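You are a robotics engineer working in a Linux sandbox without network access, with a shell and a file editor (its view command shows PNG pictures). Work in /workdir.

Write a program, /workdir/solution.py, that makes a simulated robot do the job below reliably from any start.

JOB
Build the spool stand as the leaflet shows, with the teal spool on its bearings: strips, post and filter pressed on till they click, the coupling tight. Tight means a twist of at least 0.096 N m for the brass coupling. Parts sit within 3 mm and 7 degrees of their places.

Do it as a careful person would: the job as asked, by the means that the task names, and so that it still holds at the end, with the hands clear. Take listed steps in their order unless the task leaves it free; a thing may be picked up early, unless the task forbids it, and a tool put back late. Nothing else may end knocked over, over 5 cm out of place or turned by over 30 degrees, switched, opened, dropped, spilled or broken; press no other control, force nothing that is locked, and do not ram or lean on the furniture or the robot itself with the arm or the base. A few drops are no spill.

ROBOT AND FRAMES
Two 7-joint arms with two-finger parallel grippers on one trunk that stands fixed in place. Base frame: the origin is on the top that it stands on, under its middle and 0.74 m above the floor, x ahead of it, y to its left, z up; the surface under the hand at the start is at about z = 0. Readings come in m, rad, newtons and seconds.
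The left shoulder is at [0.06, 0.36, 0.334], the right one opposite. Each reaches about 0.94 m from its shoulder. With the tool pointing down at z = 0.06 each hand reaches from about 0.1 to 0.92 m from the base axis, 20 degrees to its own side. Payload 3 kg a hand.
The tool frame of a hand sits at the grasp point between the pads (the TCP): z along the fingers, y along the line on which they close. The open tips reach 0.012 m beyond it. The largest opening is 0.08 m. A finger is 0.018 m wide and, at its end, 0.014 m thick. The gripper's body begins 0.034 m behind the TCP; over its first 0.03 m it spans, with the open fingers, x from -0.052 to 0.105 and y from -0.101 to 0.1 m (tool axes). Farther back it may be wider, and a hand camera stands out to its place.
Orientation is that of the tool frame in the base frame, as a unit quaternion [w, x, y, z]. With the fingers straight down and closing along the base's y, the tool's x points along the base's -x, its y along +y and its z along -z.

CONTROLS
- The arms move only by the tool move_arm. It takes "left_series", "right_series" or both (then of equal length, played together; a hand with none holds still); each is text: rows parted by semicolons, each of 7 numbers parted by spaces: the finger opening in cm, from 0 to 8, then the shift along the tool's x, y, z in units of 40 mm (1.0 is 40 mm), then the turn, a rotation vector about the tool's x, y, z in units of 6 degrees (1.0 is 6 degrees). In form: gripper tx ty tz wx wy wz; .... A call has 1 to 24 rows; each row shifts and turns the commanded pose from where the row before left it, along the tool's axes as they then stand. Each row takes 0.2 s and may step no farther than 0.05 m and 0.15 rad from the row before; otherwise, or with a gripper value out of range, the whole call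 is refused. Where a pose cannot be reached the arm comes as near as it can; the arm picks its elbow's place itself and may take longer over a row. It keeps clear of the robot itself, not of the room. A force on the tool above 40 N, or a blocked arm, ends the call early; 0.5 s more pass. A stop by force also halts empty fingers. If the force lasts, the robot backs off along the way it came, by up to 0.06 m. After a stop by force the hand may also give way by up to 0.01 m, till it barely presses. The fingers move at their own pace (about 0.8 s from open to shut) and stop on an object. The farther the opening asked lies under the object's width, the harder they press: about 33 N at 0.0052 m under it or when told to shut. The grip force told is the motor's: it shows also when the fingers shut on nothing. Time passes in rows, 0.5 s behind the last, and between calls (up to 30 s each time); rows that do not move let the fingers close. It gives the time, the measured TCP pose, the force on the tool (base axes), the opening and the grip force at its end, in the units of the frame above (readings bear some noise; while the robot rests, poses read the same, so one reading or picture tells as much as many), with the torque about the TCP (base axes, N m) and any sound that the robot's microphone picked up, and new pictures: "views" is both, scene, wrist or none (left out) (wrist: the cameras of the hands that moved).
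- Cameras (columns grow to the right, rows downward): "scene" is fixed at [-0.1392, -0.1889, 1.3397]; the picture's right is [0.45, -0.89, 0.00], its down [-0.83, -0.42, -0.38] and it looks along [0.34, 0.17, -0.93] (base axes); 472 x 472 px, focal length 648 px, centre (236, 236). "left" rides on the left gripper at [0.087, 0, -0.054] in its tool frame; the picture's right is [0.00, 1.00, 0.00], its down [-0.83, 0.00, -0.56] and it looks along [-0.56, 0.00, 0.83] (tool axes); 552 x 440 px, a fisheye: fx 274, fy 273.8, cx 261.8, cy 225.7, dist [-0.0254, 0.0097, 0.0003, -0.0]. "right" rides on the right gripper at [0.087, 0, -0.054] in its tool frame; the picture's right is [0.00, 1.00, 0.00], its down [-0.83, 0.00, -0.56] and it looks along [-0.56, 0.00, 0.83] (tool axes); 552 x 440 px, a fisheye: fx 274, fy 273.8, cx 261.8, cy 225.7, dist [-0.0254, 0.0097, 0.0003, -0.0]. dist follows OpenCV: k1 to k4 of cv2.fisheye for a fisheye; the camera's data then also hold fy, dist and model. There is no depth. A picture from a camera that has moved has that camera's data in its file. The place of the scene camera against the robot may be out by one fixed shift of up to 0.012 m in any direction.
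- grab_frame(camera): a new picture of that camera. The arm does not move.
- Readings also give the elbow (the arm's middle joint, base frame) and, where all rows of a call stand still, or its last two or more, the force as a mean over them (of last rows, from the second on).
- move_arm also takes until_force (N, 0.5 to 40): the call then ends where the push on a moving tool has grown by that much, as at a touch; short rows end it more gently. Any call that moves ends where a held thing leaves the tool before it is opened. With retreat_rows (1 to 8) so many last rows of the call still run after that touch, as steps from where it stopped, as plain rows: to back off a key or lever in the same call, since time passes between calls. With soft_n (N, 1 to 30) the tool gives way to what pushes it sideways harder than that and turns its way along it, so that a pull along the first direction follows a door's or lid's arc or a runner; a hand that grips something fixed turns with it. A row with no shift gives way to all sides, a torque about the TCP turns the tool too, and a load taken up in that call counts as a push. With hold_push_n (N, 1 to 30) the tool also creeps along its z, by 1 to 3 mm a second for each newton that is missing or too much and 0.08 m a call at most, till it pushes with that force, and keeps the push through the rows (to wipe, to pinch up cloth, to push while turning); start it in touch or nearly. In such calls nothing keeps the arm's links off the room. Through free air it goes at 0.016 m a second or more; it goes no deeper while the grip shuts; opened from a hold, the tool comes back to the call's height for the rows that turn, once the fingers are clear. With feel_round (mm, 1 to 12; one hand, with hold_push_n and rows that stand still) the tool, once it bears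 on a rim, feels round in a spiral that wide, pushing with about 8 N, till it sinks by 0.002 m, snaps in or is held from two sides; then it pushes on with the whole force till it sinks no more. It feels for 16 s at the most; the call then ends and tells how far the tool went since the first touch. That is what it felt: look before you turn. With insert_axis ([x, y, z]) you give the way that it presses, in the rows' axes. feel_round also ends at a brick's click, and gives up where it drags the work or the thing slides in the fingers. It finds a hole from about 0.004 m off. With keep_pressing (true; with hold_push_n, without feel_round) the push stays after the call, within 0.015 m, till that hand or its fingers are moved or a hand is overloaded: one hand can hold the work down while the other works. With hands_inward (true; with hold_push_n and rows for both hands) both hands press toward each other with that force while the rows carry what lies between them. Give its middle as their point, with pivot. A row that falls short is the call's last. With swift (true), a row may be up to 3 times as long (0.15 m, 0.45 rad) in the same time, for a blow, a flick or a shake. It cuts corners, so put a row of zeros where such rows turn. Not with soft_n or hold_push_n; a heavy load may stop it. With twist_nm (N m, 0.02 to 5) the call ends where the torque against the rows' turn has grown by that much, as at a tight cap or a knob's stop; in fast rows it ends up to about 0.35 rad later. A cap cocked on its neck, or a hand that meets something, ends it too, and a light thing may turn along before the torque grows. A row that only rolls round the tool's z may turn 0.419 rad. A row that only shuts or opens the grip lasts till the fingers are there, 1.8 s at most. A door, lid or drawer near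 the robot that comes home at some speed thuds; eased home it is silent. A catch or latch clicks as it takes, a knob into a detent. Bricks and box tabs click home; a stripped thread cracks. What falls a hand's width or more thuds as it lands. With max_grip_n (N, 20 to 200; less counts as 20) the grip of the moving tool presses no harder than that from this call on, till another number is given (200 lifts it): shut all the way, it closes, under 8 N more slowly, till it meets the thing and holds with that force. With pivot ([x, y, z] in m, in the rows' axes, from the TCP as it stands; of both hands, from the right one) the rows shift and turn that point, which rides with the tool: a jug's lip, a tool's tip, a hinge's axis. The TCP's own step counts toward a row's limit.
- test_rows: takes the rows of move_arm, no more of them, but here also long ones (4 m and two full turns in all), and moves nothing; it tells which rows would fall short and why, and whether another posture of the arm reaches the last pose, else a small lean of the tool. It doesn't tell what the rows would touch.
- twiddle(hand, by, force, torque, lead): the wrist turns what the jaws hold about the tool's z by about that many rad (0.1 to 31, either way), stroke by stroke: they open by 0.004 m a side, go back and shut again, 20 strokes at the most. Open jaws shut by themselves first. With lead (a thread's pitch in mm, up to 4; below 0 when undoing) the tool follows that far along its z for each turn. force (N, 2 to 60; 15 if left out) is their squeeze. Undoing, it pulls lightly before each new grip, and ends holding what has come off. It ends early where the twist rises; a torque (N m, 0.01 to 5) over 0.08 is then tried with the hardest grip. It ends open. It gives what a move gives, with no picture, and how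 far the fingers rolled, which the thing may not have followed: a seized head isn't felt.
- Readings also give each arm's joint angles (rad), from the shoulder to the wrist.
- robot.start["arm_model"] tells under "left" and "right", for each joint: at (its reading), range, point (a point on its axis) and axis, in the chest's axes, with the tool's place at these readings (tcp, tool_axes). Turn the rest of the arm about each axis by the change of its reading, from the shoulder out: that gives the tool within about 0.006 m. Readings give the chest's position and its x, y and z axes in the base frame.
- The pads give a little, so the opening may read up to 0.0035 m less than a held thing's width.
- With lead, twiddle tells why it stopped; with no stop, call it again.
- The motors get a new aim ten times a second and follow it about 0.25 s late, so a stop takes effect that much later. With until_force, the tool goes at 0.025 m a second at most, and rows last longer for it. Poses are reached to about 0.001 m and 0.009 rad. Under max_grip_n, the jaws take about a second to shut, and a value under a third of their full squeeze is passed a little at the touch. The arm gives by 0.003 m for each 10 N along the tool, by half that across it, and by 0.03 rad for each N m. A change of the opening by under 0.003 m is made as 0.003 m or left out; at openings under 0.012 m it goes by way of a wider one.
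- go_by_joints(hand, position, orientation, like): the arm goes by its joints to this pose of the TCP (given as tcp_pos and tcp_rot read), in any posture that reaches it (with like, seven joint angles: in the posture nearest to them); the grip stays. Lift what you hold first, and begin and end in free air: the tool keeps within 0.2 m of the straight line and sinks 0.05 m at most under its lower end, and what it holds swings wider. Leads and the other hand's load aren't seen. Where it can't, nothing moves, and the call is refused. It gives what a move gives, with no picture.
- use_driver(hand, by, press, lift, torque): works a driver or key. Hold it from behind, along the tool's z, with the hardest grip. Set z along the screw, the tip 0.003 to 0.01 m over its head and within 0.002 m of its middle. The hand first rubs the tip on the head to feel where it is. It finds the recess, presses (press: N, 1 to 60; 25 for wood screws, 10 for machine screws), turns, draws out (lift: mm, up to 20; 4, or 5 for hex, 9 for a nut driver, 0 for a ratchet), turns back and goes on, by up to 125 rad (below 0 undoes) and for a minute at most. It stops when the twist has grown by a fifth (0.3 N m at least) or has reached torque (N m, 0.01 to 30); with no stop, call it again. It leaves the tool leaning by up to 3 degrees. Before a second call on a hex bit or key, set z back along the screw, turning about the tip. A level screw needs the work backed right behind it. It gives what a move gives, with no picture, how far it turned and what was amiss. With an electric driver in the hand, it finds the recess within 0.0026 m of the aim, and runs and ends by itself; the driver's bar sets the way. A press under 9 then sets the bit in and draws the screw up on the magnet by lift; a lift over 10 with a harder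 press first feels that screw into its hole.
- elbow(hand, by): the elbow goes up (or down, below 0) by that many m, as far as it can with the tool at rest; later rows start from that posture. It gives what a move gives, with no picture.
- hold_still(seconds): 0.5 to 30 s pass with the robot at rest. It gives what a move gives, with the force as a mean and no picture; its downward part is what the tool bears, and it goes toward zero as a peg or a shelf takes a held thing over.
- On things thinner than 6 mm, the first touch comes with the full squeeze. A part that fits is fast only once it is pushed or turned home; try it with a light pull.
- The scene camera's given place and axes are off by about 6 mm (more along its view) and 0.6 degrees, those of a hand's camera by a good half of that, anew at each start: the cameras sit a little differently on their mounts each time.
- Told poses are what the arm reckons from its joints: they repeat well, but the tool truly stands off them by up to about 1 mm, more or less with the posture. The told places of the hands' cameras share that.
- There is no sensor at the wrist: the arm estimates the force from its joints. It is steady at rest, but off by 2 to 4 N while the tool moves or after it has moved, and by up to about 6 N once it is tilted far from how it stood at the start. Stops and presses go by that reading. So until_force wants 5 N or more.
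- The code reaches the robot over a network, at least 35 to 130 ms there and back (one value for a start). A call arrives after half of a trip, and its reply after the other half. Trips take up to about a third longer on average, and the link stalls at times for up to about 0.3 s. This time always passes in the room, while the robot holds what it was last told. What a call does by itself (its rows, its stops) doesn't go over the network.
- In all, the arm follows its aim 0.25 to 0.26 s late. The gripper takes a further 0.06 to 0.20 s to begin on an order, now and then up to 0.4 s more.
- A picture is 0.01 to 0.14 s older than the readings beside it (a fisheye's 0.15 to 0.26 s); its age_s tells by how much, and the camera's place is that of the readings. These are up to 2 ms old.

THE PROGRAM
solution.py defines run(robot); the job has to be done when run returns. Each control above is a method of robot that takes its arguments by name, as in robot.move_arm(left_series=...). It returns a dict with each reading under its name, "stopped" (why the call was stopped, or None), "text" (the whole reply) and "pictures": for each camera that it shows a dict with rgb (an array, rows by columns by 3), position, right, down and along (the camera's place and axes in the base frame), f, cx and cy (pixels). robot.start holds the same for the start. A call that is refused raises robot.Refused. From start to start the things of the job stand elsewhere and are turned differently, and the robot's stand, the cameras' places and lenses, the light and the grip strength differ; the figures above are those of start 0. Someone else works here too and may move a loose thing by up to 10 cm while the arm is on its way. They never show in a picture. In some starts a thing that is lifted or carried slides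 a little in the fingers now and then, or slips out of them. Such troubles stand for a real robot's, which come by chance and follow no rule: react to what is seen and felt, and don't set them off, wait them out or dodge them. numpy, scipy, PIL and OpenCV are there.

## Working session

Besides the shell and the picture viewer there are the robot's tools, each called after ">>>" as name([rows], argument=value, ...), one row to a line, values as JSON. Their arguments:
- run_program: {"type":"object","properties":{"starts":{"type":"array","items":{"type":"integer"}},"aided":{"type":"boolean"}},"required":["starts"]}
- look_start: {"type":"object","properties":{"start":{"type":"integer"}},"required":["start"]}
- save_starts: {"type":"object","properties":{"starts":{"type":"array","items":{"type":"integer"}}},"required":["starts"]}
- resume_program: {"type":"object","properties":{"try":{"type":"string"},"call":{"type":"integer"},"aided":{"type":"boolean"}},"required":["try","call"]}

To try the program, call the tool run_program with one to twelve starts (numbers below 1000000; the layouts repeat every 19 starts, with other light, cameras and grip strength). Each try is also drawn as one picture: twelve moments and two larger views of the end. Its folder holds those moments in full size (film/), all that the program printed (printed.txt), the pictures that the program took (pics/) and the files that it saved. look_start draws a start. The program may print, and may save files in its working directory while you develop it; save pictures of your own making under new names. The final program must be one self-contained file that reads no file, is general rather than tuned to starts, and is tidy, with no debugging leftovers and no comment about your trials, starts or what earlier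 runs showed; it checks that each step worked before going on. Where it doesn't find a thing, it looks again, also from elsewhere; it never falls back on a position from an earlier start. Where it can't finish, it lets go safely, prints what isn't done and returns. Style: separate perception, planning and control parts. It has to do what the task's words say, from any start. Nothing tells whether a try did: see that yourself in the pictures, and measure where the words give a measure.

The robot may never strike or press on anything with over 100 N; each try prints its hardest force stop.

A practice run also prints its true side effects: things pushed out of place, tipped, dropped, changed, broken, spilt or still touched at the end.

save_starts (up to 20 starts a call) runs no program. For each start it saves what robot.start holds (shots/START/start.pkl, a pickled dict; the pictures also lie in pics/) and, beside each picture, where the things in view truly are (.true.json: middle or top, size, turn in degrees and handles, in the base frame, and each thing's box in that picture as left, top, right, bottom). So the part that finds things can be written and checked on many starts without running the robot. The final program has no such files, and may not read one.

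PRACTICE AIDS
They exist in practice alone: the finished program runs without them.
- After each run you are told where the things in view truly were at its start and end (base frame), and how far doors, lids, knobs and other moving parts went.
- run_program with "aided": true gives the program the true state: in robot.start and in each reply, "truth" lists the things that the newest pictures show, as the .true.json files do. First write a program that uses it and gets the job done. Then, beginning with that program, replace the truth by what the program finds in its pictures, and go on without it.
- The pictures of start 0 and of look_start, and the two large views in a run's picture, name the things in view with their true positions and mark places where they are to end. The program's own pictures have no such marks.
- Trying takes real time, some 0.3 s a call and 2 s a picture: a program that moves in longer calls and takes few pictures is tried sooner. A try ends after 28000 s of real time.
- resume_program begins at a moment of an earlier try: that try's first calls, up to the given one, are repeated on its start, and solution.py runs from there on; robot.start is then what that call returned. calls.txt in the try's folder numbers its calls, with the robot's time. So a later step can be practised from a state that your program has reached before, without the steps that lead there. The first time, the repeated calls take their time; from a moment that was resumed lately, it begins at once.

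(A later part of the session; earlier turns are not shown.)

```bash
cd /workdir; ls; ls dev dev/src; grep '^\[60[5-9]\]\|^\[61[0-2]\]' runs/050_start15/log.txt | cut -c1-400
```

```text
data
dev
pics
runs
shots
solution.py
start0
tmp
dev:
build.py
dbg.py
fits.py
harness.py
kin0.py
last.sh
lib0.py
load.py
mkcells.py
refine.py
src
t1.py
t_find.py
t_fit.py
t_plan.py
vis.py
x1.py
x2.py
x_strip.py
x_survey.py
xlib.py

dev/src:
00_head.py
10_hand.py
15_shapes.py
16_kit.py
20_fit.py
25_find.py
30_cell.py
40_kin.py
45_grasps.py
60_arm.py
65_crew.py
70_skills.py
[605]   t=734.7 move l [170.7  -3.3  81.5] F [-0.1  0.3  0.8] w19.4 g38   
[606]   t=735.5 move l [170.8  -3.4  79.8] F [0.5 0.3 1. ] w19.4 g38   
[607]   t=736.3 move l [171.1  -2.3  77.7] F [0.2 0.4 0.4] w19.4 g38   
[607] left to go [   1.09   -0.07   11.85] r[ 0.25 -0.39  0.17]
[607] CHECKPOINT post_over
[608]   t=738.6 move l [171.4  -2.8  66.6] F [0.9 0.6 1.1] w19.4 g38 {'until_force': 6}  stopped in row 8 (left hand): the force on the tool changed by as much as was asked; the commanded pose now lies on the row's line, as far along as the tool got stopped in row 8 (left hand): the force on the tool changed by as much as was asked; the commanded pose now lies on the row's line, as far along as th
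[608] left to go [   0.01   -0.41    0.74] r[0.12 0.11 0.09]
[609]   t=740.8 move l [171.   -3.5  65.3] F [0.  0.5 1.9] w19.4 g38 {'until_force': 30}  stopped in row 7 (left hand): the force on the tool changed by as much as was asked; the commanded pose now lies on the row's line, as far along as the tool got heard: snap stopped in row 7 (left hand): the force on the tool changed by as much as was asked; the commanded pose now lies on the row's line, as fa
[609] left to go [  -0.89    0.20   -0.56] r[0.22 0.34 0.09]
[612]    fit post 0.88 n124 [ 0.04  0.01 -0.25]mm [ 0.04 -0.27 -0.04]deg
[612]    fit base 0.99 n202 [ 0.05 -0.17  0.31]mm [ 0.    0.01 -0.3 ]deg
[612]    tools r[ 0.17 -0.54 -0.13]mm [-0.   -0.04  0.12]deg
[612] left to go [  -0.79    0.08   -0.53] r[0.25 0.61 0.43]
[612] CHECKPOINT post_in
```

```bash
cd /workdir; wc -l dev/src/*; cat dev/src/00_head.py dev/src/10_hand.py dev/src/15_shapes.py dev/src/16_kit.py
```

```text
  164 dev/src/00_head.py
   27 dev/src/10_hand.py
   85 dev/src/15_shapes.py
   67 dev/src/16_kit.py
  243 dev/src/20_fit.py
  102 dev/src/25_find.py
   81 dev/src/30_cell.py
  284 dev/src/40_kin.py
  185 dev/src/45_grasps.py
  110 dev/src/60_arm.py
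  148 dev/src/65_crew.py
  104 dev/src/70_skills.py
 1600 total
"""Builds the spool stand of the leaflet with two arms.

The file has four parts: geometry and the shapes of the kit, perception, planning, and control.
Lengths are in metres, angles in radians, and poses are 4 x 4 matrices in the base frame.
"""
import copy
import itertools

import cv2
import numpy as np
from scipy import ndimage
from scipy.spatial import ConvexHull
from scipy.spatial.transform import Rotation

MM = 0.001
DEG = np.pi / 180
SIDES = ("left", "right")
OTHER = {"left": "right", "right": "left"}


class Trouble(Exception):
    """A step did not work out; the text tells what was seen or felt."""


# ======================================================================================
# Geometry
# ======================================================================================

def pose_of(rot=np.eye(3), pos=(0, 0, 0)):
    pose = np.eye(4)
    pose[:3, :3], pose[:3, 3] = rot, pos
    return pose


def shift(x=0.0, y=0.0, z=0.0):
    return pose_of(pos=(x, y, z))


def turn(x=0.0, y=0.0, z=0.0):
    """The rotation with this rotation vector."""
    return pose_of(cv2.Rodrigues(np.array([x, y, z], float))[0])


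def from_axes(y, z, pos=(0, 0, 0)):
    """The pose with this z axis whose y axis is as near to the given one as can be."""
    z = unit(z)
    x = unit(np.cross(y, z))
    return pose_of(np.stack([x, np.cross(z, x), z], 1), pos)


def inverse(pose):
    return pose_of(pose[:3, :3].T, -pose[:3, :3].T @ pose[:3, 3])


def apply(pose, points):
    return np.asarray(points, float) @ pose[:3, :3].T + pose[:3, 3]


def unit(vectors):
    vectors = np.asarray(vectors, float)
    return vectors / (np.linalg.norm(vectors, axis=-1, keepdims=True) + 1e-12)


def rotvec(rot):
    return Rotation.from_matrix(rot[:3, :3]).as_rotvec()


def yaw_of(pose):
    return np.arctan2(pose[1, 0], pose[0, 0])


def apart(a, b):
    """Distance and angle between two poses."""
    return np.linalg.norm(a[:3, 3] - b[:3, 3]), np.linalg.norm(rotvec(a[:3, :3].T @ b[:3, :3]))


def blend(a, b, share):
    """The pose that share of the way from a to b."""
    rot = a @ turn(*share * rotvec(a[:3, :3].T @ b[:3, :3]))
    return pose_of(rot[:3, :3], a[:3, 3] + share * (b[:3, 3] - a[:3, 3]))


def between(a, b, step, angle_step):
    """Poses on the straight way from a (left out) to b, no farther apart than the steps."""
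    distance, angle = apart(a, b)
    count = max(1, int(np.ceil(max(distance / step, angle / angle_step))))
    return [blend(a, b, (k + 1) / count) for k in range(count)]


class Boxes:
    """A set of oriented boxes."""

    def __init__(self, poses=(), halves=()):
        self.poses = np.array(poses, float).reshape(-1, 4, 4)
        self.halves = np.array(halves, float).reshape(-1, 3)

    @staticmethod
    def spans(*spans):
        """Boxes from (x0, x1, y0, y1, z0, z1) in millimetres."""
        spans = np.array(spans, float).reshape(-1, 3, 2) * MM
        return Boxes([shift(*s.mean(1)) for s in spans], np.abs(spans[..., 1] - spans[..., 0]) / 2)

    def __add__(self, other):
        return Boxes(np.concatenate([self.poses, other.poses]), np.concatenate([self.halves, other.halves]))

    def __len__(self):
        return len(self.halves)

    def moved(self, pose):
        return Boxes(pose @ self.poses, self.halves)

    def grown(self, margin):
        return Boxes(self.poses, self.halves + margin)

    def distances(self, points):
        """Signed distance of each point to each box."""
        rots = self.poses[:, :3, :3]
        local = points @ rots.transpose(1, 0, 2).reshape(3, -1)
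        local = local.reshape(*points.shape[:-1], -1, 3) - np.einsum("bi,bij->bj", self.poses[:, :3, 3], rots)
        over = np.abs(local) - self.halves
        x, y, z = over[..., 0], over[..., 1], over[..., 2]
        outside = np.sqrt(np.maximum(x, 0) ** 2 + np.maximum(y, 0) ** 2 + np.maximum(z, 0) ** 2)
        return outside + np.minimum(np.maximum(np.maximum(x, y), z), 0)

    def gaps(self, other):
        """The gap between each of these boxes and each of the others."""
        a, b = np.indices((len(self), len(other))).reshape(2, -1)
        return box_gaps(self.poses[a], self.halves[a], other.poses[b], other.halves[b]).reshape(len(self), len(other))

    def near(self, points, distance):
        """Those of the boxes that may come within this distance of the box round the points."""
        points = points.reshape(-1, 3)
        low, high = points.min(0) - distance, points.max(0) + distance
        extents = np.einsum("bij,bj->bi", np.abs(self.poses[:, :3, :3]), self.halves)
        keep = ((self.poses[:, :3, 3] + extents > low) & (self.poses[:, :3, 3] - extents < high)).all(1)
        return Boxes(self.poses[keep], self.halves[keep])

    def hide(self, eye, points):
        """Which of the points lie behind a box as seen from the eye."""
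        rots = self.poses[:, :3, :3]
        origin = np.einsum("bi,bij->bj", eye - self.poses[:, :3, 3], rots)
        rays = np.einsum("ni,bij->nbj", points - eye, rots) + 1e-12
        one, two = (-self.halves - origin) / rays, (self.halves - origin) / rays
        enter, leave = np.minimum(one, two).max(-1), np.maximum(one, two).min(-1)
        return ((enter < leave) & (enter > 0) & (enter < 1)).any(-1)


def box_gaps(poses_a, halves_a, poses_b, halves_b):
    """For pairs of boxes, the widest gap along a separating axis (below zero: they overlap)."""
    rot_a = poses_a[:, :3, :3]
    c = rot_a.transpose(0, 2, 1) @ poses_b[:, :3, :3]
    t = np.einsum("ni,nij->nj", poses_b[:, :3, 3] - poses_a[:, :3, 3], rot_a)
    m = np.abs(c)
    face_a = np.abs(t) - halves_a - np.einsum("nij,nj->ni", m, halves_b)
    face_b = np.abs(np.einsum("ni,nij->nj", t, c)) - halves_b - np.einsum("nij,ni->nj", m, halves_a)
    i, k = [1, 2, 0], [2, 0, 1]
    edge = (np.abs(t[:, k, None] * c[:, i] - t[:, i, None] * c[:, k])
            - halves_a[:, i, None] * m[:, k] - halves_a[:, k, None] * m[:, i]
            - halves_b[:, None, i] * m[:, :, k] - halves_b[:, None, k] * m[:, :, i])
    length = np.sqrt(np.maximum(1 - c * c, 1e-9))
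    edge = np.where(length > 0.05, edge / length, -np.inf)
    return np.maximum(np.maximum(face_a.max(1), face_b.max(1)), edge.max((1, 2)))


# ======================================================================================
# Shapes of the hand and of the kit
# ======================================================================================

TIP = 0.012             # how far the fingers reach beyond the TCP
LENS = from_axes((-0.8262, 0, -0.5634), (-0.5634, 0, 0.8262), (0.087, 0, -0.054))   # camera in the tool frame
DOWN = turn(y=np.pi)    # fingers down, camera towards the robot

GRIPPER = Boxes.spans((-20, 20, -102, 102, -60, -34), (-23, 23, -102, 102, -100, -60), (-31, 31, -55, 55, -104, -55))
CAMERA = Boxes.spans((-22, 22, -10, 24, -26, 1)).moved(LENS) + Boxes.spans((25, 85, -12, 12, -125, -85))
PALM = GRIPPER + CAMERA + Boxes.spans((-52.5, 0, -18, 18, -100, -46))


def finger_boxes(opening):
    half = opening / 2 / MM
    return Boxes.spans(*[span for s in (1, -1) for span in (
        (-9, 9, s * half, s * (half + 14.5), -9, 12), (-10.5, 10.5, s * half, s * (half + 26), -34, -9))])


WRIST = Boxes.spans((-48, 48, -48, 48, -260, -100))


def finger_shadows(opening):
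    """What the fingers hide, with a little to spare."""
    return finger_boxes(opening).grown(0.5 * MM)


# For each colour, the weights of red, green and blue whose sum is high on it and low on its surroundings.
KEYS = {"blue": (-0.6, -0.4, 1), "yellow": (0.5, 0.5, -1), "pink": (1, -0.8, -0.2), "brass": (0.8, 0.2, -1),
        "red": (1, -0.6, -0.4), "teal": (-1, 0.6, 0.4), "white": (0.4, 0.35, 0.25), "black": (-0.4, -0.35, -0.25)}
COLOURS = list(KEYS)


def ring(radius, x=0.0, y=0.0, corners=28):
    angles = np.arange(corners) * 2 * np.pi / corners
    return np.c_[x + radius * np.cos(angles), y + radius * np.sin(angles)]


def oblong(x0, x1, y0, y1, radius=0.0):
    """A rectangle with round corners, anticlockwise."""
    angles = np.linspace(0, np.pi / 2, 7 if radius else 1)
    centres = [(x1 - radius, y1 - radius), (x0 + radius, y1 - radius), (x0 + radius, y0 + radius), (x1 - radius, y0 + radius)]
    return np.array([(x + radius * np.cos(a + k * np.pi / 2), y + radius * np.sin(a + k * np.pi / 2))
                     for k, (x, y) in enumerate(centres) for a in angles])


def layers(*pairs):
    """The corners of outlines at their heights: outline, z, outline, z, ..."""
    return np.vstack([np.c_[outline, np.full(len(outline), z)] for outline, z in zip(pairs[::2], pairs[1::2])])


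def prism(outline, z0, z1):
    return layers(outline, z0, outline, z1)


class Shape:
    """A thing as convex pieces, with points on its edges for the camera and boxes for the planner."""

    def __init__(self, pieces, boxes, marks=(), spacing=2.5):
        """pieces: (corners, colour or None); marks: (outline with its colour to the left, z, facing, colour); in mm."""
        self.boxes = boxes
        self.planes, self.piece_colours, samples = [], [], []
        for corners, colour in pieces:
            hull = ConvexHull(corners)
            self.planes.append(np.unique(hull.equations.round(5), axis=0) * (1, 1, 1, MM))
            self.piece_colours.append(COLOURS.index(colour) if colour else -1)
            for face, slot in itertools.product(range(len(hull.simplices)) if colour else (), range(3)):
                other = hull.neighbors[face, slot]
                one, two = hull.equations[[face, other], :3]
                if face < other and one @ two < 0.9999:
                    a, b = corners[np.delete(hull.simplices[face], slot)]
                    samples += [(*p, *unit(b - a), *one, *two, COLOURS.index(colour), 0) for p in self.along(a, b, spacing)]
        for outline, z, facing, colour in marks:
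            corners = layers(outline, z)
            for a, b in zip(corners, np.roll(corners, -1, 0)):
                outward = np.cross(unit(b - a), (0, 0, 1))
                samples += [(*p, *unit(b - a), 0, 0, facing, *outward, COLOURS.index(colour), 1) for p in self.along(a, b, spacing)]
        samples = np.array(samples)
        self.points, self.tangents = samples[:, :3] * MM, samples[:, 3:6]
        self.faces, self.others = samples[:, 6:9], samples[:, 9:12]
        self.colours, self.is_mark = samples[:, 12].astype(int), samples[:, 13] > 0
        self.corners = np.vstack([corners for corners, _ in pieces]) * MM
        self.middle = (self.corners.min(0) + self.corners.max(0)) / 2
        self.radius = np.linalg.norm(self.corners - self.middle, axis=1).max()

    @staticmethod
    def along(a, b, spacing):
        count = max(1, int(np.linalg.norm(b - a) / spacing))
        return a + (np.arange(count)[:, None] + 0.5) / count * (b - a)

    def edges_seen_from(self, eye):
        """The points on the outline and on the marks that face the eye, with their outward directions."""
        rays = unit(eye - self.points)
        one, two = (rays * self.faces).sum(1), (rays * self.others).sum(1)
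        index = np.nonzero(np.where(self.is_mark, one > 0.25, one * two < 0))[0]
        across = unit(np.cross(self.tangents[index], rays[index]))
        side = self.others[index] + self.faces[index] * ~self.is_mark[index, None]
        return index, across * np.sign((across * side).sum(1))[:, None]

    def hits(self, eye, points):
        """Where the ray from the eye through each point enters each piece (1 at the point, infinite for a miss)."""
        out = np.full((len(points), len(self.planes)), np.inf)
        rays = points - eye
        near = np.linalg.norm(np.cross(unit(rays), self.middle - eye), axis=1) < self.radius
        for index, planes in enumerate(self.planes if near.any() else ()):
            slopes = rays[near] @ planes[:, :3].T + 1e-15
            at = -(planes[:, :3] @ eye + planes[:, 3]) / slopes
            enter, leave = np.where(slopes < 0, at, -np.inf).max(1), np.where(slopes > 0, at, np.inf).min(1)
            out[near, index] = np.where((enter < leave) & (enter > 0), enter, np.inf)
        return out


# The kit, in millimetres. The base's origin is under its middle, with y towards its nose. A frame's origin is on
# its back between the pins, with y towards its top edge; a strip's is on its face with the holes. The other parts
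# have z along their axis, from the end that goes on first.
BASE_TOP, SLOT_X, SLOT_Y, SOCKET_Y = 14.0, 16.5, -26.0, 76.0
PIN_X, PIN_TOP, PLATE, SHOULDER, RIB_TOP = 45.2, 23.8, 8.0, 23.5, 18.0

BASE_OUTLINE = np.array([(42, -96), (50, -88), (50, 44), (24, 96), (-24, 96), (-50, 44), (-50, -88), (-42, -96)], float)
BASE_HOLES = [oblong(x - 4.4, x + 4.4, SLOT_Y - 30.4, SLOT_Y + 30.4) for x in (SLOT_X, -SLOT_X)]
BASE_HOLES.append(oblong(-13.4, 13.4, SOCKET_Y - 10.4, SOCKET_Y + 10.4))
BASE = Shape([(prism(BASE_OUTLINE, 0, BASE_TOP), None)], Boxes.spans((-50, 50, -96, 62, 0, 14), (-38, 38, 62, 96, 0, 14)),
             [(outline, BASE_TOP, 1, "white") for outline in [BASE_OUTLINE] + [hole[::-1] for hole in BASE_HOLES]], 3.0)

FRAME = Shape([(prism(oblong(-59, 59, -SHOULDER, 13.5, 11.5), 0, PLATE), "blue"), (prism(oblong(-30, 30, -35, -20), 0, PLATE), "blue"),
               (prism(oblong(-14.4, 14.4, -13.5, -5.9), 4, RIB_TOP), "blue")]
              + [(layers(ring(3.8, x), 4, ring(3.8, x), 22.2, ring(3.1, x), PIN_TOP), "blue") for x in (PIN_X, -PIN_X)]
              + [(prism(ring(5.3, x), 4, 9.5), "blue") for x in (PIN_X, -PIN_X)],
              Boxes.spans((-59, 59, -23.5, 13.5, 0, 8), (-30, 30, -35, -23, 0, 8), (-14, 14, -13.5, -5.5, 8, 18),
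                          (41.5, 49.5, -4, 4, 8, 24), (-49.5, -41.5, -4, 4, 8, 24)))

STRIP = Shape([(prism(np.vstack([ring(14, 45), ring(14, -45)]), 0, 9), "yellow")], Boxes.spans((-59, 59, -14, 14, 0, 9)))

SEAL = [(outline, z, np.sign(z), "red") for outline in (ring(8.7), ring(5.9, corners=20)[::-1]) for z in (3.5, -3.5)]
BEARING = Shape([(prism(ring(11), -3.5, 3.5), None)], Boxes.spans((-11, 11, -11, 11, -3.5, 3.5)), SEAL)

POST = Shape([(prism(oblong(-13, 13, -10, 10), 0, 70), "blue"), (prism(ring(4), 65, 77), "blue")],
             Boxes.spans((-13, 13, -10, 10, 0, 70), (-4, 4, -4, 4, 70, 77)), spacing=2.0)

COUPLING = Shape([(prism(ring(9 / np.cos(np.pi / 6), corners=6), 0, 12), "brass"), (prism(ring(7.5), 6, 16), "brass"),
                  (prism(ring(4), 10, 23), "black")], Boxes.spans((-10.4, 10.4, -9, 9, 0, 16), (-4, 4, -4, 4, 16, 23)), spacing=1.2)

FILTER = Shape([(layers(ring(11), 0, ring(11), 22, ring(5), 28), "pink")], Boxes.spans((-11, 11, -11, 11, 0, 28)), spacing=1.8)


SPOOL = Shape([(prism(ring(80, corners=72), z, z + 3), "black") for z in (-28, 25)] + [(prism(ring(62, corners=48), -25, 25), "teal")],
              Boxes([turn(z=k * np.pi / 6) for k in range(6)], [(0.08, 0.0215, 0.028)] * 6), spacing=6.0)

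LEAFLET_SLOPE = np.arctan2(265, 186)
LEAFLET = Shape([(prism(oblong(-210, 210, 0, 324), -1, 0), None)], Boxes.spans((-210, 210, 0, 324, -200, 2)),
                [(oblong(-210, 210, 0, 324), 0, 1, "white")], 8.0)


class Kind:
    """A sort of part: its shape, its colour, and the ways in which it can lie on the table (the usual one first)."""

    def __init__(self, name, shape, colour, *attitudes):
        self.name, self.shape, self.colour = name, shape, colour
        self.rests = []
        for attitude in attitudes:
            corners = apply(attitude, shape.corners)
            low, high = corners.min(0), corners.max(0)
            self.rests.append(shift(*-(low + high)[:2] / 2, -low[2]) @ attitude)


UPRIGHT, UPSIDE_DOWN, ON_SIDE = np.eye(4), turn(x=np.pi), turn(y=np.pi / 2) @ turn(z=np.pi / 2)
KINDS = {kind.name: kind for kind in (
    Kind("base", BASE, "white", turn(z=np.pi / 2)),
    Kind("frame", FRAME, "blue", UPRIGHT),
    Kind("bearing", BEARING, "red", UPRIGHT),
    Kind("strip", STRIP, "yellow", UPRIGHT),
    Kind("post", POST, "blue", ON_SIDE),
    Kind("coupling", COUPLING, "brass", ON_SIDE),
    Kind("filter", FILTER, "pink", ON_SIDE),
    Kind("spool", SPOOL, "teal", turn(x=np.pi / 2)))}
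KINDS["bearing"].rests.insert(0, shift(z=0.0145))
KINDS["spool"].rests = [shift(z=0.004) @ KINDS["spool"].rests[0]]
```

```bash
cd /workdir; cat dev/src/20_fit.py dev/src/25_find.py dev/src/30_cell.py
```

```text
# ======================================================================================
# Perception: fitting shapes to pictures
# ======================================================================================

MIN_CONTRAST = 0.06     # the least step of a key that counts as an edge, in units of the table's brightness
BRIGHTNESS_KEYS = [COLOURS.index("white"), COLOURS.index("black")]
# For each colour: its hue, how far the hue may differ, and the least saturation.
HUES = {"blue": (-134, 16, 0.33), "yellow": (46, 10, 0.42), "pink": (-9, 12, 0.35), "brass": (41, 13, 0.33),
        "red": (4, 16, 0.14), "teal": (175, 16, 0.3), "orange": (30, 10, 0.3)}


class Guess:
    """A pose that a fit may change; the spread (mm and degrees, in its carrier's axes) tells how readily."""

    def __init__(self, pose, spread):
        self.pose = self.prior = pose
        self.spread = np.maximum(np.repeat(spread, 6 // len(spread)) * np.repeat([MM, DEG], 3), 1e-7)

    def offset(self):
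        return np.r_[self.pose[:3, 3] - self.prior[:3, 3], rotvec(self.pose[:3, :3] @ self.prior[:3, :3].T)]

    def change(self, step):
        self.pose = pose_of(turn(*step[3:])[:3, :3] @ self.pose[:3, :3], self.pose[:3, 3] + step[:3])


def chained(chain):
    """The poses in the base frame of guesses that each ride on the one before."""
    return list(itertools.accumulate((guess.pose for guess in chain), np.matmul))


class Body:
    """A thing with its place: on the table (no carrier), on another body, or in the hand of that side."""

    def __init__(self, shape, pose, spread=(0, 0), carrier=None):
        self.shape, self.carrier, self.place = shape, carrier, Guess(pose, spread)

    def chain(self, tools):
        if isinstance(self.carrier, Body):
            return self.carrier.chain(tools) + [self.place]
        return ([tools[self.carrier]] if self.carrier else []) + [self.place]

    def pose(self, tools=None):
        return chained(self.chain(tools))[-1]

    def middle(self, tools=None):
        return apply(self.pose(tools), self.shape.middle)

    def doubt(self, *spread):
        """Frees the place for the next fit."""
        self.place = Guess(self.place.pose, spread)
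        return self


class View:
    """A picture of a hand's camera, with the places of both hands at that moment."""

    def __init__(self, picture, side, lens, tools, openings):
        self.side, self.lens, self.tools, self.openings = side, lens, tools, openings
        self.centre = np.array([picture["cx"], picture["cy"]])
        self.focal = np.array([picture["f"], picture["fy"]])
        self.distortion = np.r_[picture["dist"][::-1], 1]
        self.image = self.balanced(picture["rgb"])
        self.size = np.array(self.image.shape[1::-1])
        self.keyed = {}
        red, green, blue = cv2.GaussianBlur(self.image, (0, 0), 0.8).transpose(2, 0, 1)
        top, least = np.max([red, green, blue], 0), np.min([red, green, blue], 0)
        self.hue = np.degrees(np.arctan2(np.sqrt(3) * (green - blue), 2 * red - green - blue))
        self.saturation, self.brightness = (top - least) / (top + 0.15), (red + green + blue) / 3

    @staticmethod
    def balanced(rgb):
        """The picture scaled so that its commonest grey, the table's, is one in each colour."""
        image = np.asarray(rgb, np.float32)
        sample = cv2.blur(image, (5, 5))[20:340:6, 70:-70:6].reshape(-1, 3) + 1
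        tint = sample / sample.mean(1, keepdims=True)
        grey = np.ones(3)
        for width in (0.3, 0.15, 0.08):
            grey = np.median(tint[np.argsort(np.abs(tint - grey).max(1))[:int(len(tint) * (0.3 + width))]], 0)
        return image / (grey * np.median(sample.mean(1))).astype(np.float32)

    def steadied(self, *spread):
        """A copy whose fits leave this view alone; the spread tells how far its own camera may give."""
        twin = copy.copy(self)
        twin.tools = {side: Guess(tool.pose, (0, 0)) for side, tool in self.tools.items()}
        twin.lens = Guess(self.lens.pose, spread or (0, 0))
        return twin

    def key(self, colour):
        if colour not in self.keyed:
            self.keyed[colour] = self.image @ np.array(KEYS[colour], np.float32)
        return self.keyed[colour]

    def masks(self, colour):
        """The pixels of that colour, by one or more thresholds."""
        if colour == "white":
            return [(self.brightness > level) & (self.saturation < 0.3) for level in (1.15, 1.35, 1.6)]
        hue, width, saturation = HUES[colour]
        return [(np.abs((self.hue - hue + 180) % 360 - 180) < width) & (self.saturation > saturation)]

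    @property
    def chain(self):
        return [self.tools[self.side], self.lens]

    @property
    def camera(self):
        return self.tools[self.side].pose @ self.lens.pose

    def project(self, points):
        local = apply(inverse(self.camera), points)
        radius = np.hypot(local[..., 0], local[..., 1]) + 1e-12
        angle = np.arctan2(radius, local[..., 2])
        bent = angle * np.polyval(self.distortion, np.minimum(angle, 1.5) ** 2)
        return self.centre + self.focal * local[..., :2] * (bent / radius)[..., None]

    def on_level(self, pixels, height):
        """Where the rays through the pixels meet the level plane at that height."""
        flat = (pixels - self.centre) / self.focal
        bent = angle = np.linalg.norm(flat, axis=-1, keepdims=True)
        for _ in range(3):
            angle = bent / np.polyval(self.distortion, angle ** 2)
        rays = np.concatenate([unit(flat) * np.sin(angle), np.cos(angle)], -1) @ self.camera[:3, :3].T
        eye = self.camera[:3, 3]
        return eye + rays * (height - eye[2]) / np.minimum(rays[..., 2:], -1e-3)

    def shows(self, points):
        """Which points lie in the picture and are not hidden by a hand."""
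        pixels = self.project(points)
        inside = ((pixels > 4) & (pixels < self.size - 5)).all(1) & (np.linalg.norm(pixels - self.centre, axis=1) < 268)
        for side, tool in self.tools.items():
            boxes = finger_shadows(self.openings[side]) + (GRIPPER.grown(1.5 * MM) if side == self.side else PALM + WRIST)
            inside[inside] = ~boxes.moved(tool.pose).hide(self.camera[:3, 3], points[inside])
        return inside

    def sample(self, image, pixels):
        pixels = pixels.astype(np.float32)
        return cv2.remap(image, pixels[..., 0], pixels[..., 1], cv2.INTER_CUBIC, borderMode=cv2.BORDER_REPLICATE)


class Edges:
    """The edge points of one body that should show in one view, and where the picture has them."""

    def __init__(self, view, body, scene, reach):
        """scene: all bodies that may hide it or stand behind it; reach: how far to search, in pixels."""
        self.view, self.body = view, body
        shape, pose, eye = body.shape, body.pose(view.tools), view.camera[:3, 3]
        index, outward = shape.edges_seen_from(apply(inverse(pose), eye))
        points, outward = apply(pose, shape.points[index]), outward @ pose[:3, :3].T
        pixel = np.linalg.norm(points - eye, axis=1, keepdims=True) / view.focal[0]
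        beside = points + outward * pixel * 2.5
        keep = view.shows(points - outward * pixel * 1.5)
        keep[keep] = view.shows(beside[keep])
        for other in scene if keep.any() else ():
            kept = index[keep]
            local = inverse(other.pose(view.tools))
            own_eye = apply(local, eye)
            behind = other.shape.hits(own_eye, apply(local, beside[keep]))
            alike = np.array(other.shape.piece_colours) == shape.colours[kept, None]
            if other is body:
                alike |= ~shape.is_mark[kept, None] & (np.array(shape.piece_colours) >= 0)
                spoilt = other.shape.hits(own_eye, shape.points[kept]).min(1) < 0.995
            else:
                spoilt = np.minimum(behind, other.shape.hits(own_eye, apply(local, (2 * points - beside)[keep]))).min(1) < 1
                alike |= np.isin(shape.colours[kept, None], BRIGHTNESS_KEYS)
            keep[keep] = ~(spoilt | (alike & np.isfinite(behind)).any(1))
        self.index, points, outward = index[keep], points[keep], outward[keep]
        if not keep.any():
            return
        pixels = view.project(points)
        along = unit(view.project(points + 1e-4 * shape.tangents[self.index] @ pose[:3, :3].T) - pixels)
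        normals = along[:, ::-1] * (1, -1)
        self.normals = normals * np.sign((normals * (view.project(points + 1e-4 * outward) - pixels)).sum(1))[:, None]
        offsets, self.contrast = self.search(pixels, along, reach)
        self.found = pixels + self.normals * offsets[:, None]

    def search(self, pixels, along, reach):
        """Along each normal, the place where the colour's key falls most steeply, and by how much it falls."""
        steps = np.arange(-reach - 3, reach + 3.01, 0.5)
        profiles = np.zeros((len(pixels), len(steps)))
        colours = self.body.shape.colours[self.index]
        for colour in np.unique(colours):
            rows = colours == colour
            lines = pixels[rows, None] + self.normals[rows, None] * steps[:, None]
            image = self.view.key(COLOURS[colour])
            profiles[rows] = np.mean([self.view.sample(image, lines + s * along[rows, None]) for s in (-1, 0, 1)], 0)
        slopes = -ndimage.gaussian_filter1d(profiles, 1.6, axis=1, order=1, mode="nearest") * 6
        peaks = (slopes >= np.roll(slopes, 1, 1)) & (slopes > np.roll(slopes, -1, 1)) & (np.abs(steps) <= reach + 0.5)
        best = np.argmax(peaks * slopes * np.exp(-0.7 * (steps / reach) ** 2), 1).clip(1, len(steps) - 2)
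        rows = np.arange(len(best))
        before, at, after = (slopes[rows, best + k] for k in (-1, 0, 1))
        offsets = steps[best] + 0.25 * np.clip((after - before) / (2 * at - before - after + 1e-9), -1, 1)
        return offsets, at * peaks[rows, best]

    def points(self):
        return apply(self.body.pose(self.view.tools), self.body.shape.points[self.index])

    def errors(self):
        return ((self.found - self.view.project(self.points())) * self.normals).sum(1)

    def agreeing(self):
        return (np.abs(self.errors()) < 1.0) & (self.contrast > MIN_CONTRAST)

    def slopes(self):
        """For each guess on which the points' places in the picture hang, how they follow it along their normals."""
        points = self.points()
        moved = self.view.project(points[:, None] + 1e-5 * np.eye(3)) - self.view.project(points)[:, None]
        gradient = (moved * self.normals[:, None]).sum(2) / 1e-5
        for chain, sign in ((self.body.chain(self.view.tools), 1), (self.view.chain, -1)):
            for guess, pose in zip(chain, chained(chain)):
                axes = pose[:3, :3] @ guess.pose[:3, :3].T
                yield guess, sign * np.hstack([gradient @ axes, np.cross(points - pose[:3, 3], gradient) @ axes])


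def fit(views, bodies, others=(), reaches=(9, 5, 2.5, 2)):
    """Adjusts the bodies, the hands and the lenses till the edges match; gives the edges of the last round."""
    scene = list(bodies) + [body for body in others if body not in bodies]
    for reach in reaches:
        edges = [Edges(view, body, scene, reach) for view in views for body in bodies]
        edges = [e for e in edges if len(e.index)]
        guesses = list({id(g): g for e in edges for g in e.body.chain(e.view.tools) + e.view.chain}.values())
        columns = {id(guess): slice(6 * k, 6 * k + 6) for k, guess in enumerate(guesses)}
        for scale in np.array([0.5, 0.3, 0.2]) * reach if edges else ():
            spread = np.concatenate([guess.spread for guess in guesses])
            normal, pull = np.eye(len(spread)), -np.concatenate([guess.offset() for guess in guesses]) / spread
            for e in edges:
                errors, jacobian = e.errors(), np.zeros((len(e.index), len(spread)))
                for guess, slopes in e.slopes():
                    jacobian[:, columns[id(guess)]] += slopes * guess.spread
                weights = np.clip(e.contrast / (3 * MIN_CONTRAST) - 0.25, 0, 1) / (1 + (errors / scale) ** 2) ** 2
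                weights = weights / max(0.8, 0.4 * reach) ** 2
                normal += jacobian.T @ (jacobian * weights[:, None])
                pull += jacobian.T @ (weights * errors)
            change = np.linalg.solve(normal, pull) * spread
            for guess in guesses:
                guess.change(change[columns[id(guess)]])
    return edges


def agreement(edges, body, least=12):
    """The share of the body's edge points that the pictures bear out."""
    marks = np.concatenate([e.agreeing() for e in edges if e.body is body] + [np.zeros(0)])
    return marks.sum() / max(len(marks), least)


# ======================================================================================
# Perception: finding things
# ======================================================================================

LYING = (6, 6, 0.5, 0.1, 0.1, 8)        # the spread of a thing on the table


def blobs(view, kind, rest):
    """Patches of the kind's colour and size: for each, its points on the level of the part's upper half."""
    corners = apply(rest, kind.shape.corners)
    size = np.ptp(corners, axis=0)
    height = corners[:, 2].min() + 0.7 * size[2]
    for mask in view.masks(kind.colour):
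        count, labels, stats, _ = cv2.connectedComponentsWithStats(cv2.morphologyEx(mask.astype(np.uint8), cv2.MORPH_CLOSE, np.ones((3, 3))))
        for label in np.nonzero(stats[1:, cv2.CC_STAT_AREA] >= 20)[0] + 1:
            x, y, width, depth, area = stats[label]
            pixels = np.argwhere(labels[y:y + depth, x:x + width] == label)[::1 + area // 600, ::-1] + (x, y)
            points = view.on_level(pixels, height)
            if np.linalg.norm(points.mean(0)[:2] - view.camera[:2, 3]) > 1.3 * (view.camera[2, 3] - height):
                continue
            _, sides, _ = cv2.minAreaRect(points[:, :2].astype(np.float32))
            slack = 0.6 * size[2] + 6 * MM
            if all(0.55 * wanted < seen < 1.15 * wanted + slack for seen, wanted in zip(sorted(sides), sorted(size[:2]))):
                yield points


def covered(view, body, points):
    """The share of the points that lie, as the camera sees them, on the body."""
    local = inverse(body.pose(view.tools))
    return np.isfinite(body.shape.hits(apply(local, view.camera[:3, 3]), apply(local, points)).min(1)).mean()


def poses_on_blob(kind, rest, points):
    """First guesses of how a part lies whose patch has these points."""
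    centre, sides, angle = cv2.minAreaRect(points[:, :2].astype(np.float32))
    yaw = angle * DEG + (sides[1] > sides[0]) * np.pi / 2
    size = np.ptp(apply(rest, kind.shape.corners), axis=0)
    turns = 1 if kind.name == "bearing" else 2 if size[0] > 1.8 * size[1] and kind.name != "spool" else 8
    return [shift(*centre) @ turn(z=yaw + k * 2 * np.pi / turns) @ rest for k in range(turns)]


def find(kind, views, others=(), rests=None):
    """The parts of this kind that lie in view, as (score, body), the likeliest first."""
    steady = [view.steadied() for view in views]
    found = []
    for rest in rests or kind.rests[:1]:
        patches = [(view, points) for view in steady for points in blobs(view, kind, rest)]
        tried = []
        for view, points in sorted(patches, key=lambda p: np.linalg.norm(p[1].mean(0) - p[0].camera[:3, 3])):
            if sum(np.linalg.norm(points.mean(0) - middle) < 0.6 * kind.shape.radius for middle in tried) >= 2:
                continue
            tried.append(points.mean(0))
            span = kind.shape.radius / np.linalg.norm(points.mean(0) - view.camera[:3, 3]) * view.focal[0]
            trials = []
            for pose in poses_on_blob(kind, rest, points):
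                body = Body(kind.shape, pose, (10, 10, 0.5, 0.1, 0.1, 20))
                edges = fit([view], [body], others, np.clip(span * np.array([0.3, 0.2, 0.1, 0.03]), 2, 16))
                trials.append((agreement(edges, body) + covered(view, body, points), body))
            score, body = max(trials, key=lambda trial: trial[0])
            if score > 1.3:
                edges = fit([view.steadied(3, 0.4) for view in views], [body], others, (4, 2.5, 2))
                found.append((agreement(edges, body) + covered(view, body, points) / 2 - 0.5, body))
    best = []
    for score, body in sorted(found, key=lambda item: -item[0]):
        if all(np.linalg.norm(body.middle() - other.middle()) > 0.02 + 0.15 * kind.shape.radius for _, other in best):
            best.append((score, body.doubt(*LYING)))
    return best


def find_table_edges(views):
    """The y of the table's left edge and the x of its far edge, from the orange band; None where it is not seen."""
    points = []
    for view in views:
        mask = view.masks("orange")[0].astype(np.uint8)
        thin = mask & ~cv2.dilate(cv2.morphologyEx(mask, cv2.MORPH_OPEN, np.ones((9, 9))), np.ones((5, 5)))
        points.append(view.on_level(np.argwhere(thin)[:, ::-1], 0)[:, :2])
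    points = np.vstack(points)
    edges = []
    for axis, least in ((1, 0.42), (0, 0.6)):
        kept = points[(points[:, axis] > least) & (np.abs(points) < 1.3).all(1)]
        places = np.arange(least, 1.3, 0.004)
        lengths = [len(np.unique((kept[np.abs(kept[:, axis] - place) < 0.008, 1 - axis] / 0.01).round())) for place in places]
        near = kept[np.abs(kept[:, axis] - places[np.argmax(lengths)]) < 0.012, axis]
        edges.append(np.median(near) if max(lengths) >= 12 else None)
    return edges


def find_leaflet(views, far_edge, beside):
    """The leaning leaflet that stands before the far edge, within 0.25 m of that y; as (score, body)."""
    attitude = turn(z=-np.pi / 2) @ turn(x=LEAFLET_SLOPE)
    places = np.array([(x, y, 0) for x in far_edge - np.arange(0.17, 0.28, 0.006) for y in beside + np.arange(-0.25, 0.25, 0.008)])
    low = LEAFLET.points[:, 1] < 0.15
    points = apply(attitude, LEAFLET.points[low]) + places[:, None]
    outward = 0.008 * LEAFLET.others[low] @ attitude[:3, :3].T
    scores = np.zeros(len(places))
    for view in views:
        inner, outer = (view.sample(view.key("white") + 2 * view.key("brass"), view.project(points + s * outward)) for s in (-1, 1))
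        scores += (np.clip(inner - outer, -0.2, 0.4) * view.shows(points.reshape(-1, 3)).reshape(inner.shape)).sum(1)
    body = Body(LEAFLET, shift(*places[np.argmax(scores)]) @ attitude, (10, 10, 0.5, 0.1, 0.1, 4))
    return agreement(fit([view.steadied(2, 0.3) for view in views], [body], (), (10, 6, 4, 2)), body), body


# ======================================================================================
# What is known of the room and the things in it
# ======================================================================================

TABLE = Boxes.spans((-400, 1200, -1500, 1500, -100, 0))
CAMERA_POLE = Boxes.spans((-60, 48, -48, 48, 0, 70), (-150, 55, -45, 45, 70, 130), (-250, 20, -120, 45, 130, 1300))


class Part(Body):
    """A body of the kit."""

    def __init__(self, kind, pose):
        super().__init__(kind.shape, pose, LYING)
        self.kind = kind

    def hand_to(self, carrier, pose, *spread):
        self.carrier, self.place = carrier, Guess(pose, spread)


class Cell:
    """The fixed obstacles and the parts."""

    def __init__(self, hands):
        """Till the survey has told more, only the air between and above the hands counts as free."""
        self.left_edge = max(hands["left"][1, 3] + 0.125, 0.49)
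        self.far_edge = max(hand[0, 3] for hand in hands.values()) + 0.07
        self.fixtures = Boxes.spans((100, 1200, -1500, 1500, 0, 190))
        self.parts = []

    def room(self):
        walls = Boxes.spans((-400, 1200, self.left_edge / MM + 5, 2000, 0, 1500), (self.far_edge / MM + 5, 2000, -1500, 1500, 0, 1500))
        return TABLE + CAMERA_POLE + walls + self.fixtures

    def of_kind(self, name):
        return [part for part in self.parts if part.kind.name == name]

    def held_by(self, side):
        return next((part for part in self.parts if part.carrier == side), None)

    def standing(self):
        return [part for part in self.parts if part.carrier not in SIDES]

    def obstacles(self, without=()):
        return sum((part.shape.boxes.moved(part.pose()) for part in self.standing() if part not in without), self.room())

    def is_open_table(self, body):
        """Whether a body lies on the table, clear of the fixtures and of the other parts."""
        middle = body.middle()
        others = [part for part in self.standing() if part.kind.name != "base" or middle[2] < BASE_TOP * MM]
        boxes = sum((part.shape.boxes.moved(part.pose()) for part in others), self.fixtures + CAMERA_POLE)
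        return -0.1 < middle[0] < self.far_edge and middle[1] < self.left_edge and boxes.distances(middle[None]).min() > 3 * MM


def furnish(cell, views, far_views):
    """Enters the walls, the leaflet, the base and the spool into the cell."""
    left_edge, far_edge = find_table_edges(views + far_views)
    bases, spools = (find(KINDS[name], views) for name in ("base", "spool"))
    if None in (left_edge, far_edge) or not bases or bases[0][0] < 0.6 or not spools or spools[0][0] < 0.5:
        raise Trouble("the table's edges, the base or the spool are not in sight")
    base, spool = Part(KINDS["base"], bases[0][1].pose()), Part(KINDS["spool"], spools[0][1].pose())
    score, leaflet = find_leaflet(views, far_edge, base.middle()[1])
    if score < 0.4:
        raise Trouble("the leaflet is not in sight")
    # To the right of the spool lie the things of another job, with a leaflet of their own.
    corner = apply(leaflet.pose(), (0.21, 0, 0))
    other_leaflet = Boxes.spans((0, 900, 0, 324, -200, 2)).moved(shift(*corner) @ turn(z=-np.pi / 2) @ turn(x=LEAFLET_SLOPE))
    other_things = Boxes.spans((250, 600, -1200, spool.middle()[1] / MM - 75, 0, 45))
    cell.left_edge, cell.far_edge, cell.parts = left_edge, far_edge, [base, spool]
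    cell.fixtures = LEAFLET.boxes.moved(leaflet.pose()) + other_leaflet + other_things


def loose_parts(cell, kind, views, count, rests=None):
    """Enters up to so many parts of this kind that the views show on the open table."""
    found = []
    for score, body in find(kind, views, cell.standing(), rests):
        if score > 0.3 and len(found) < count and cell.is_open_table(body):
            found.append(Part(kind, body.pose()))
            cell.parts.append(found[-1])
    return found
```

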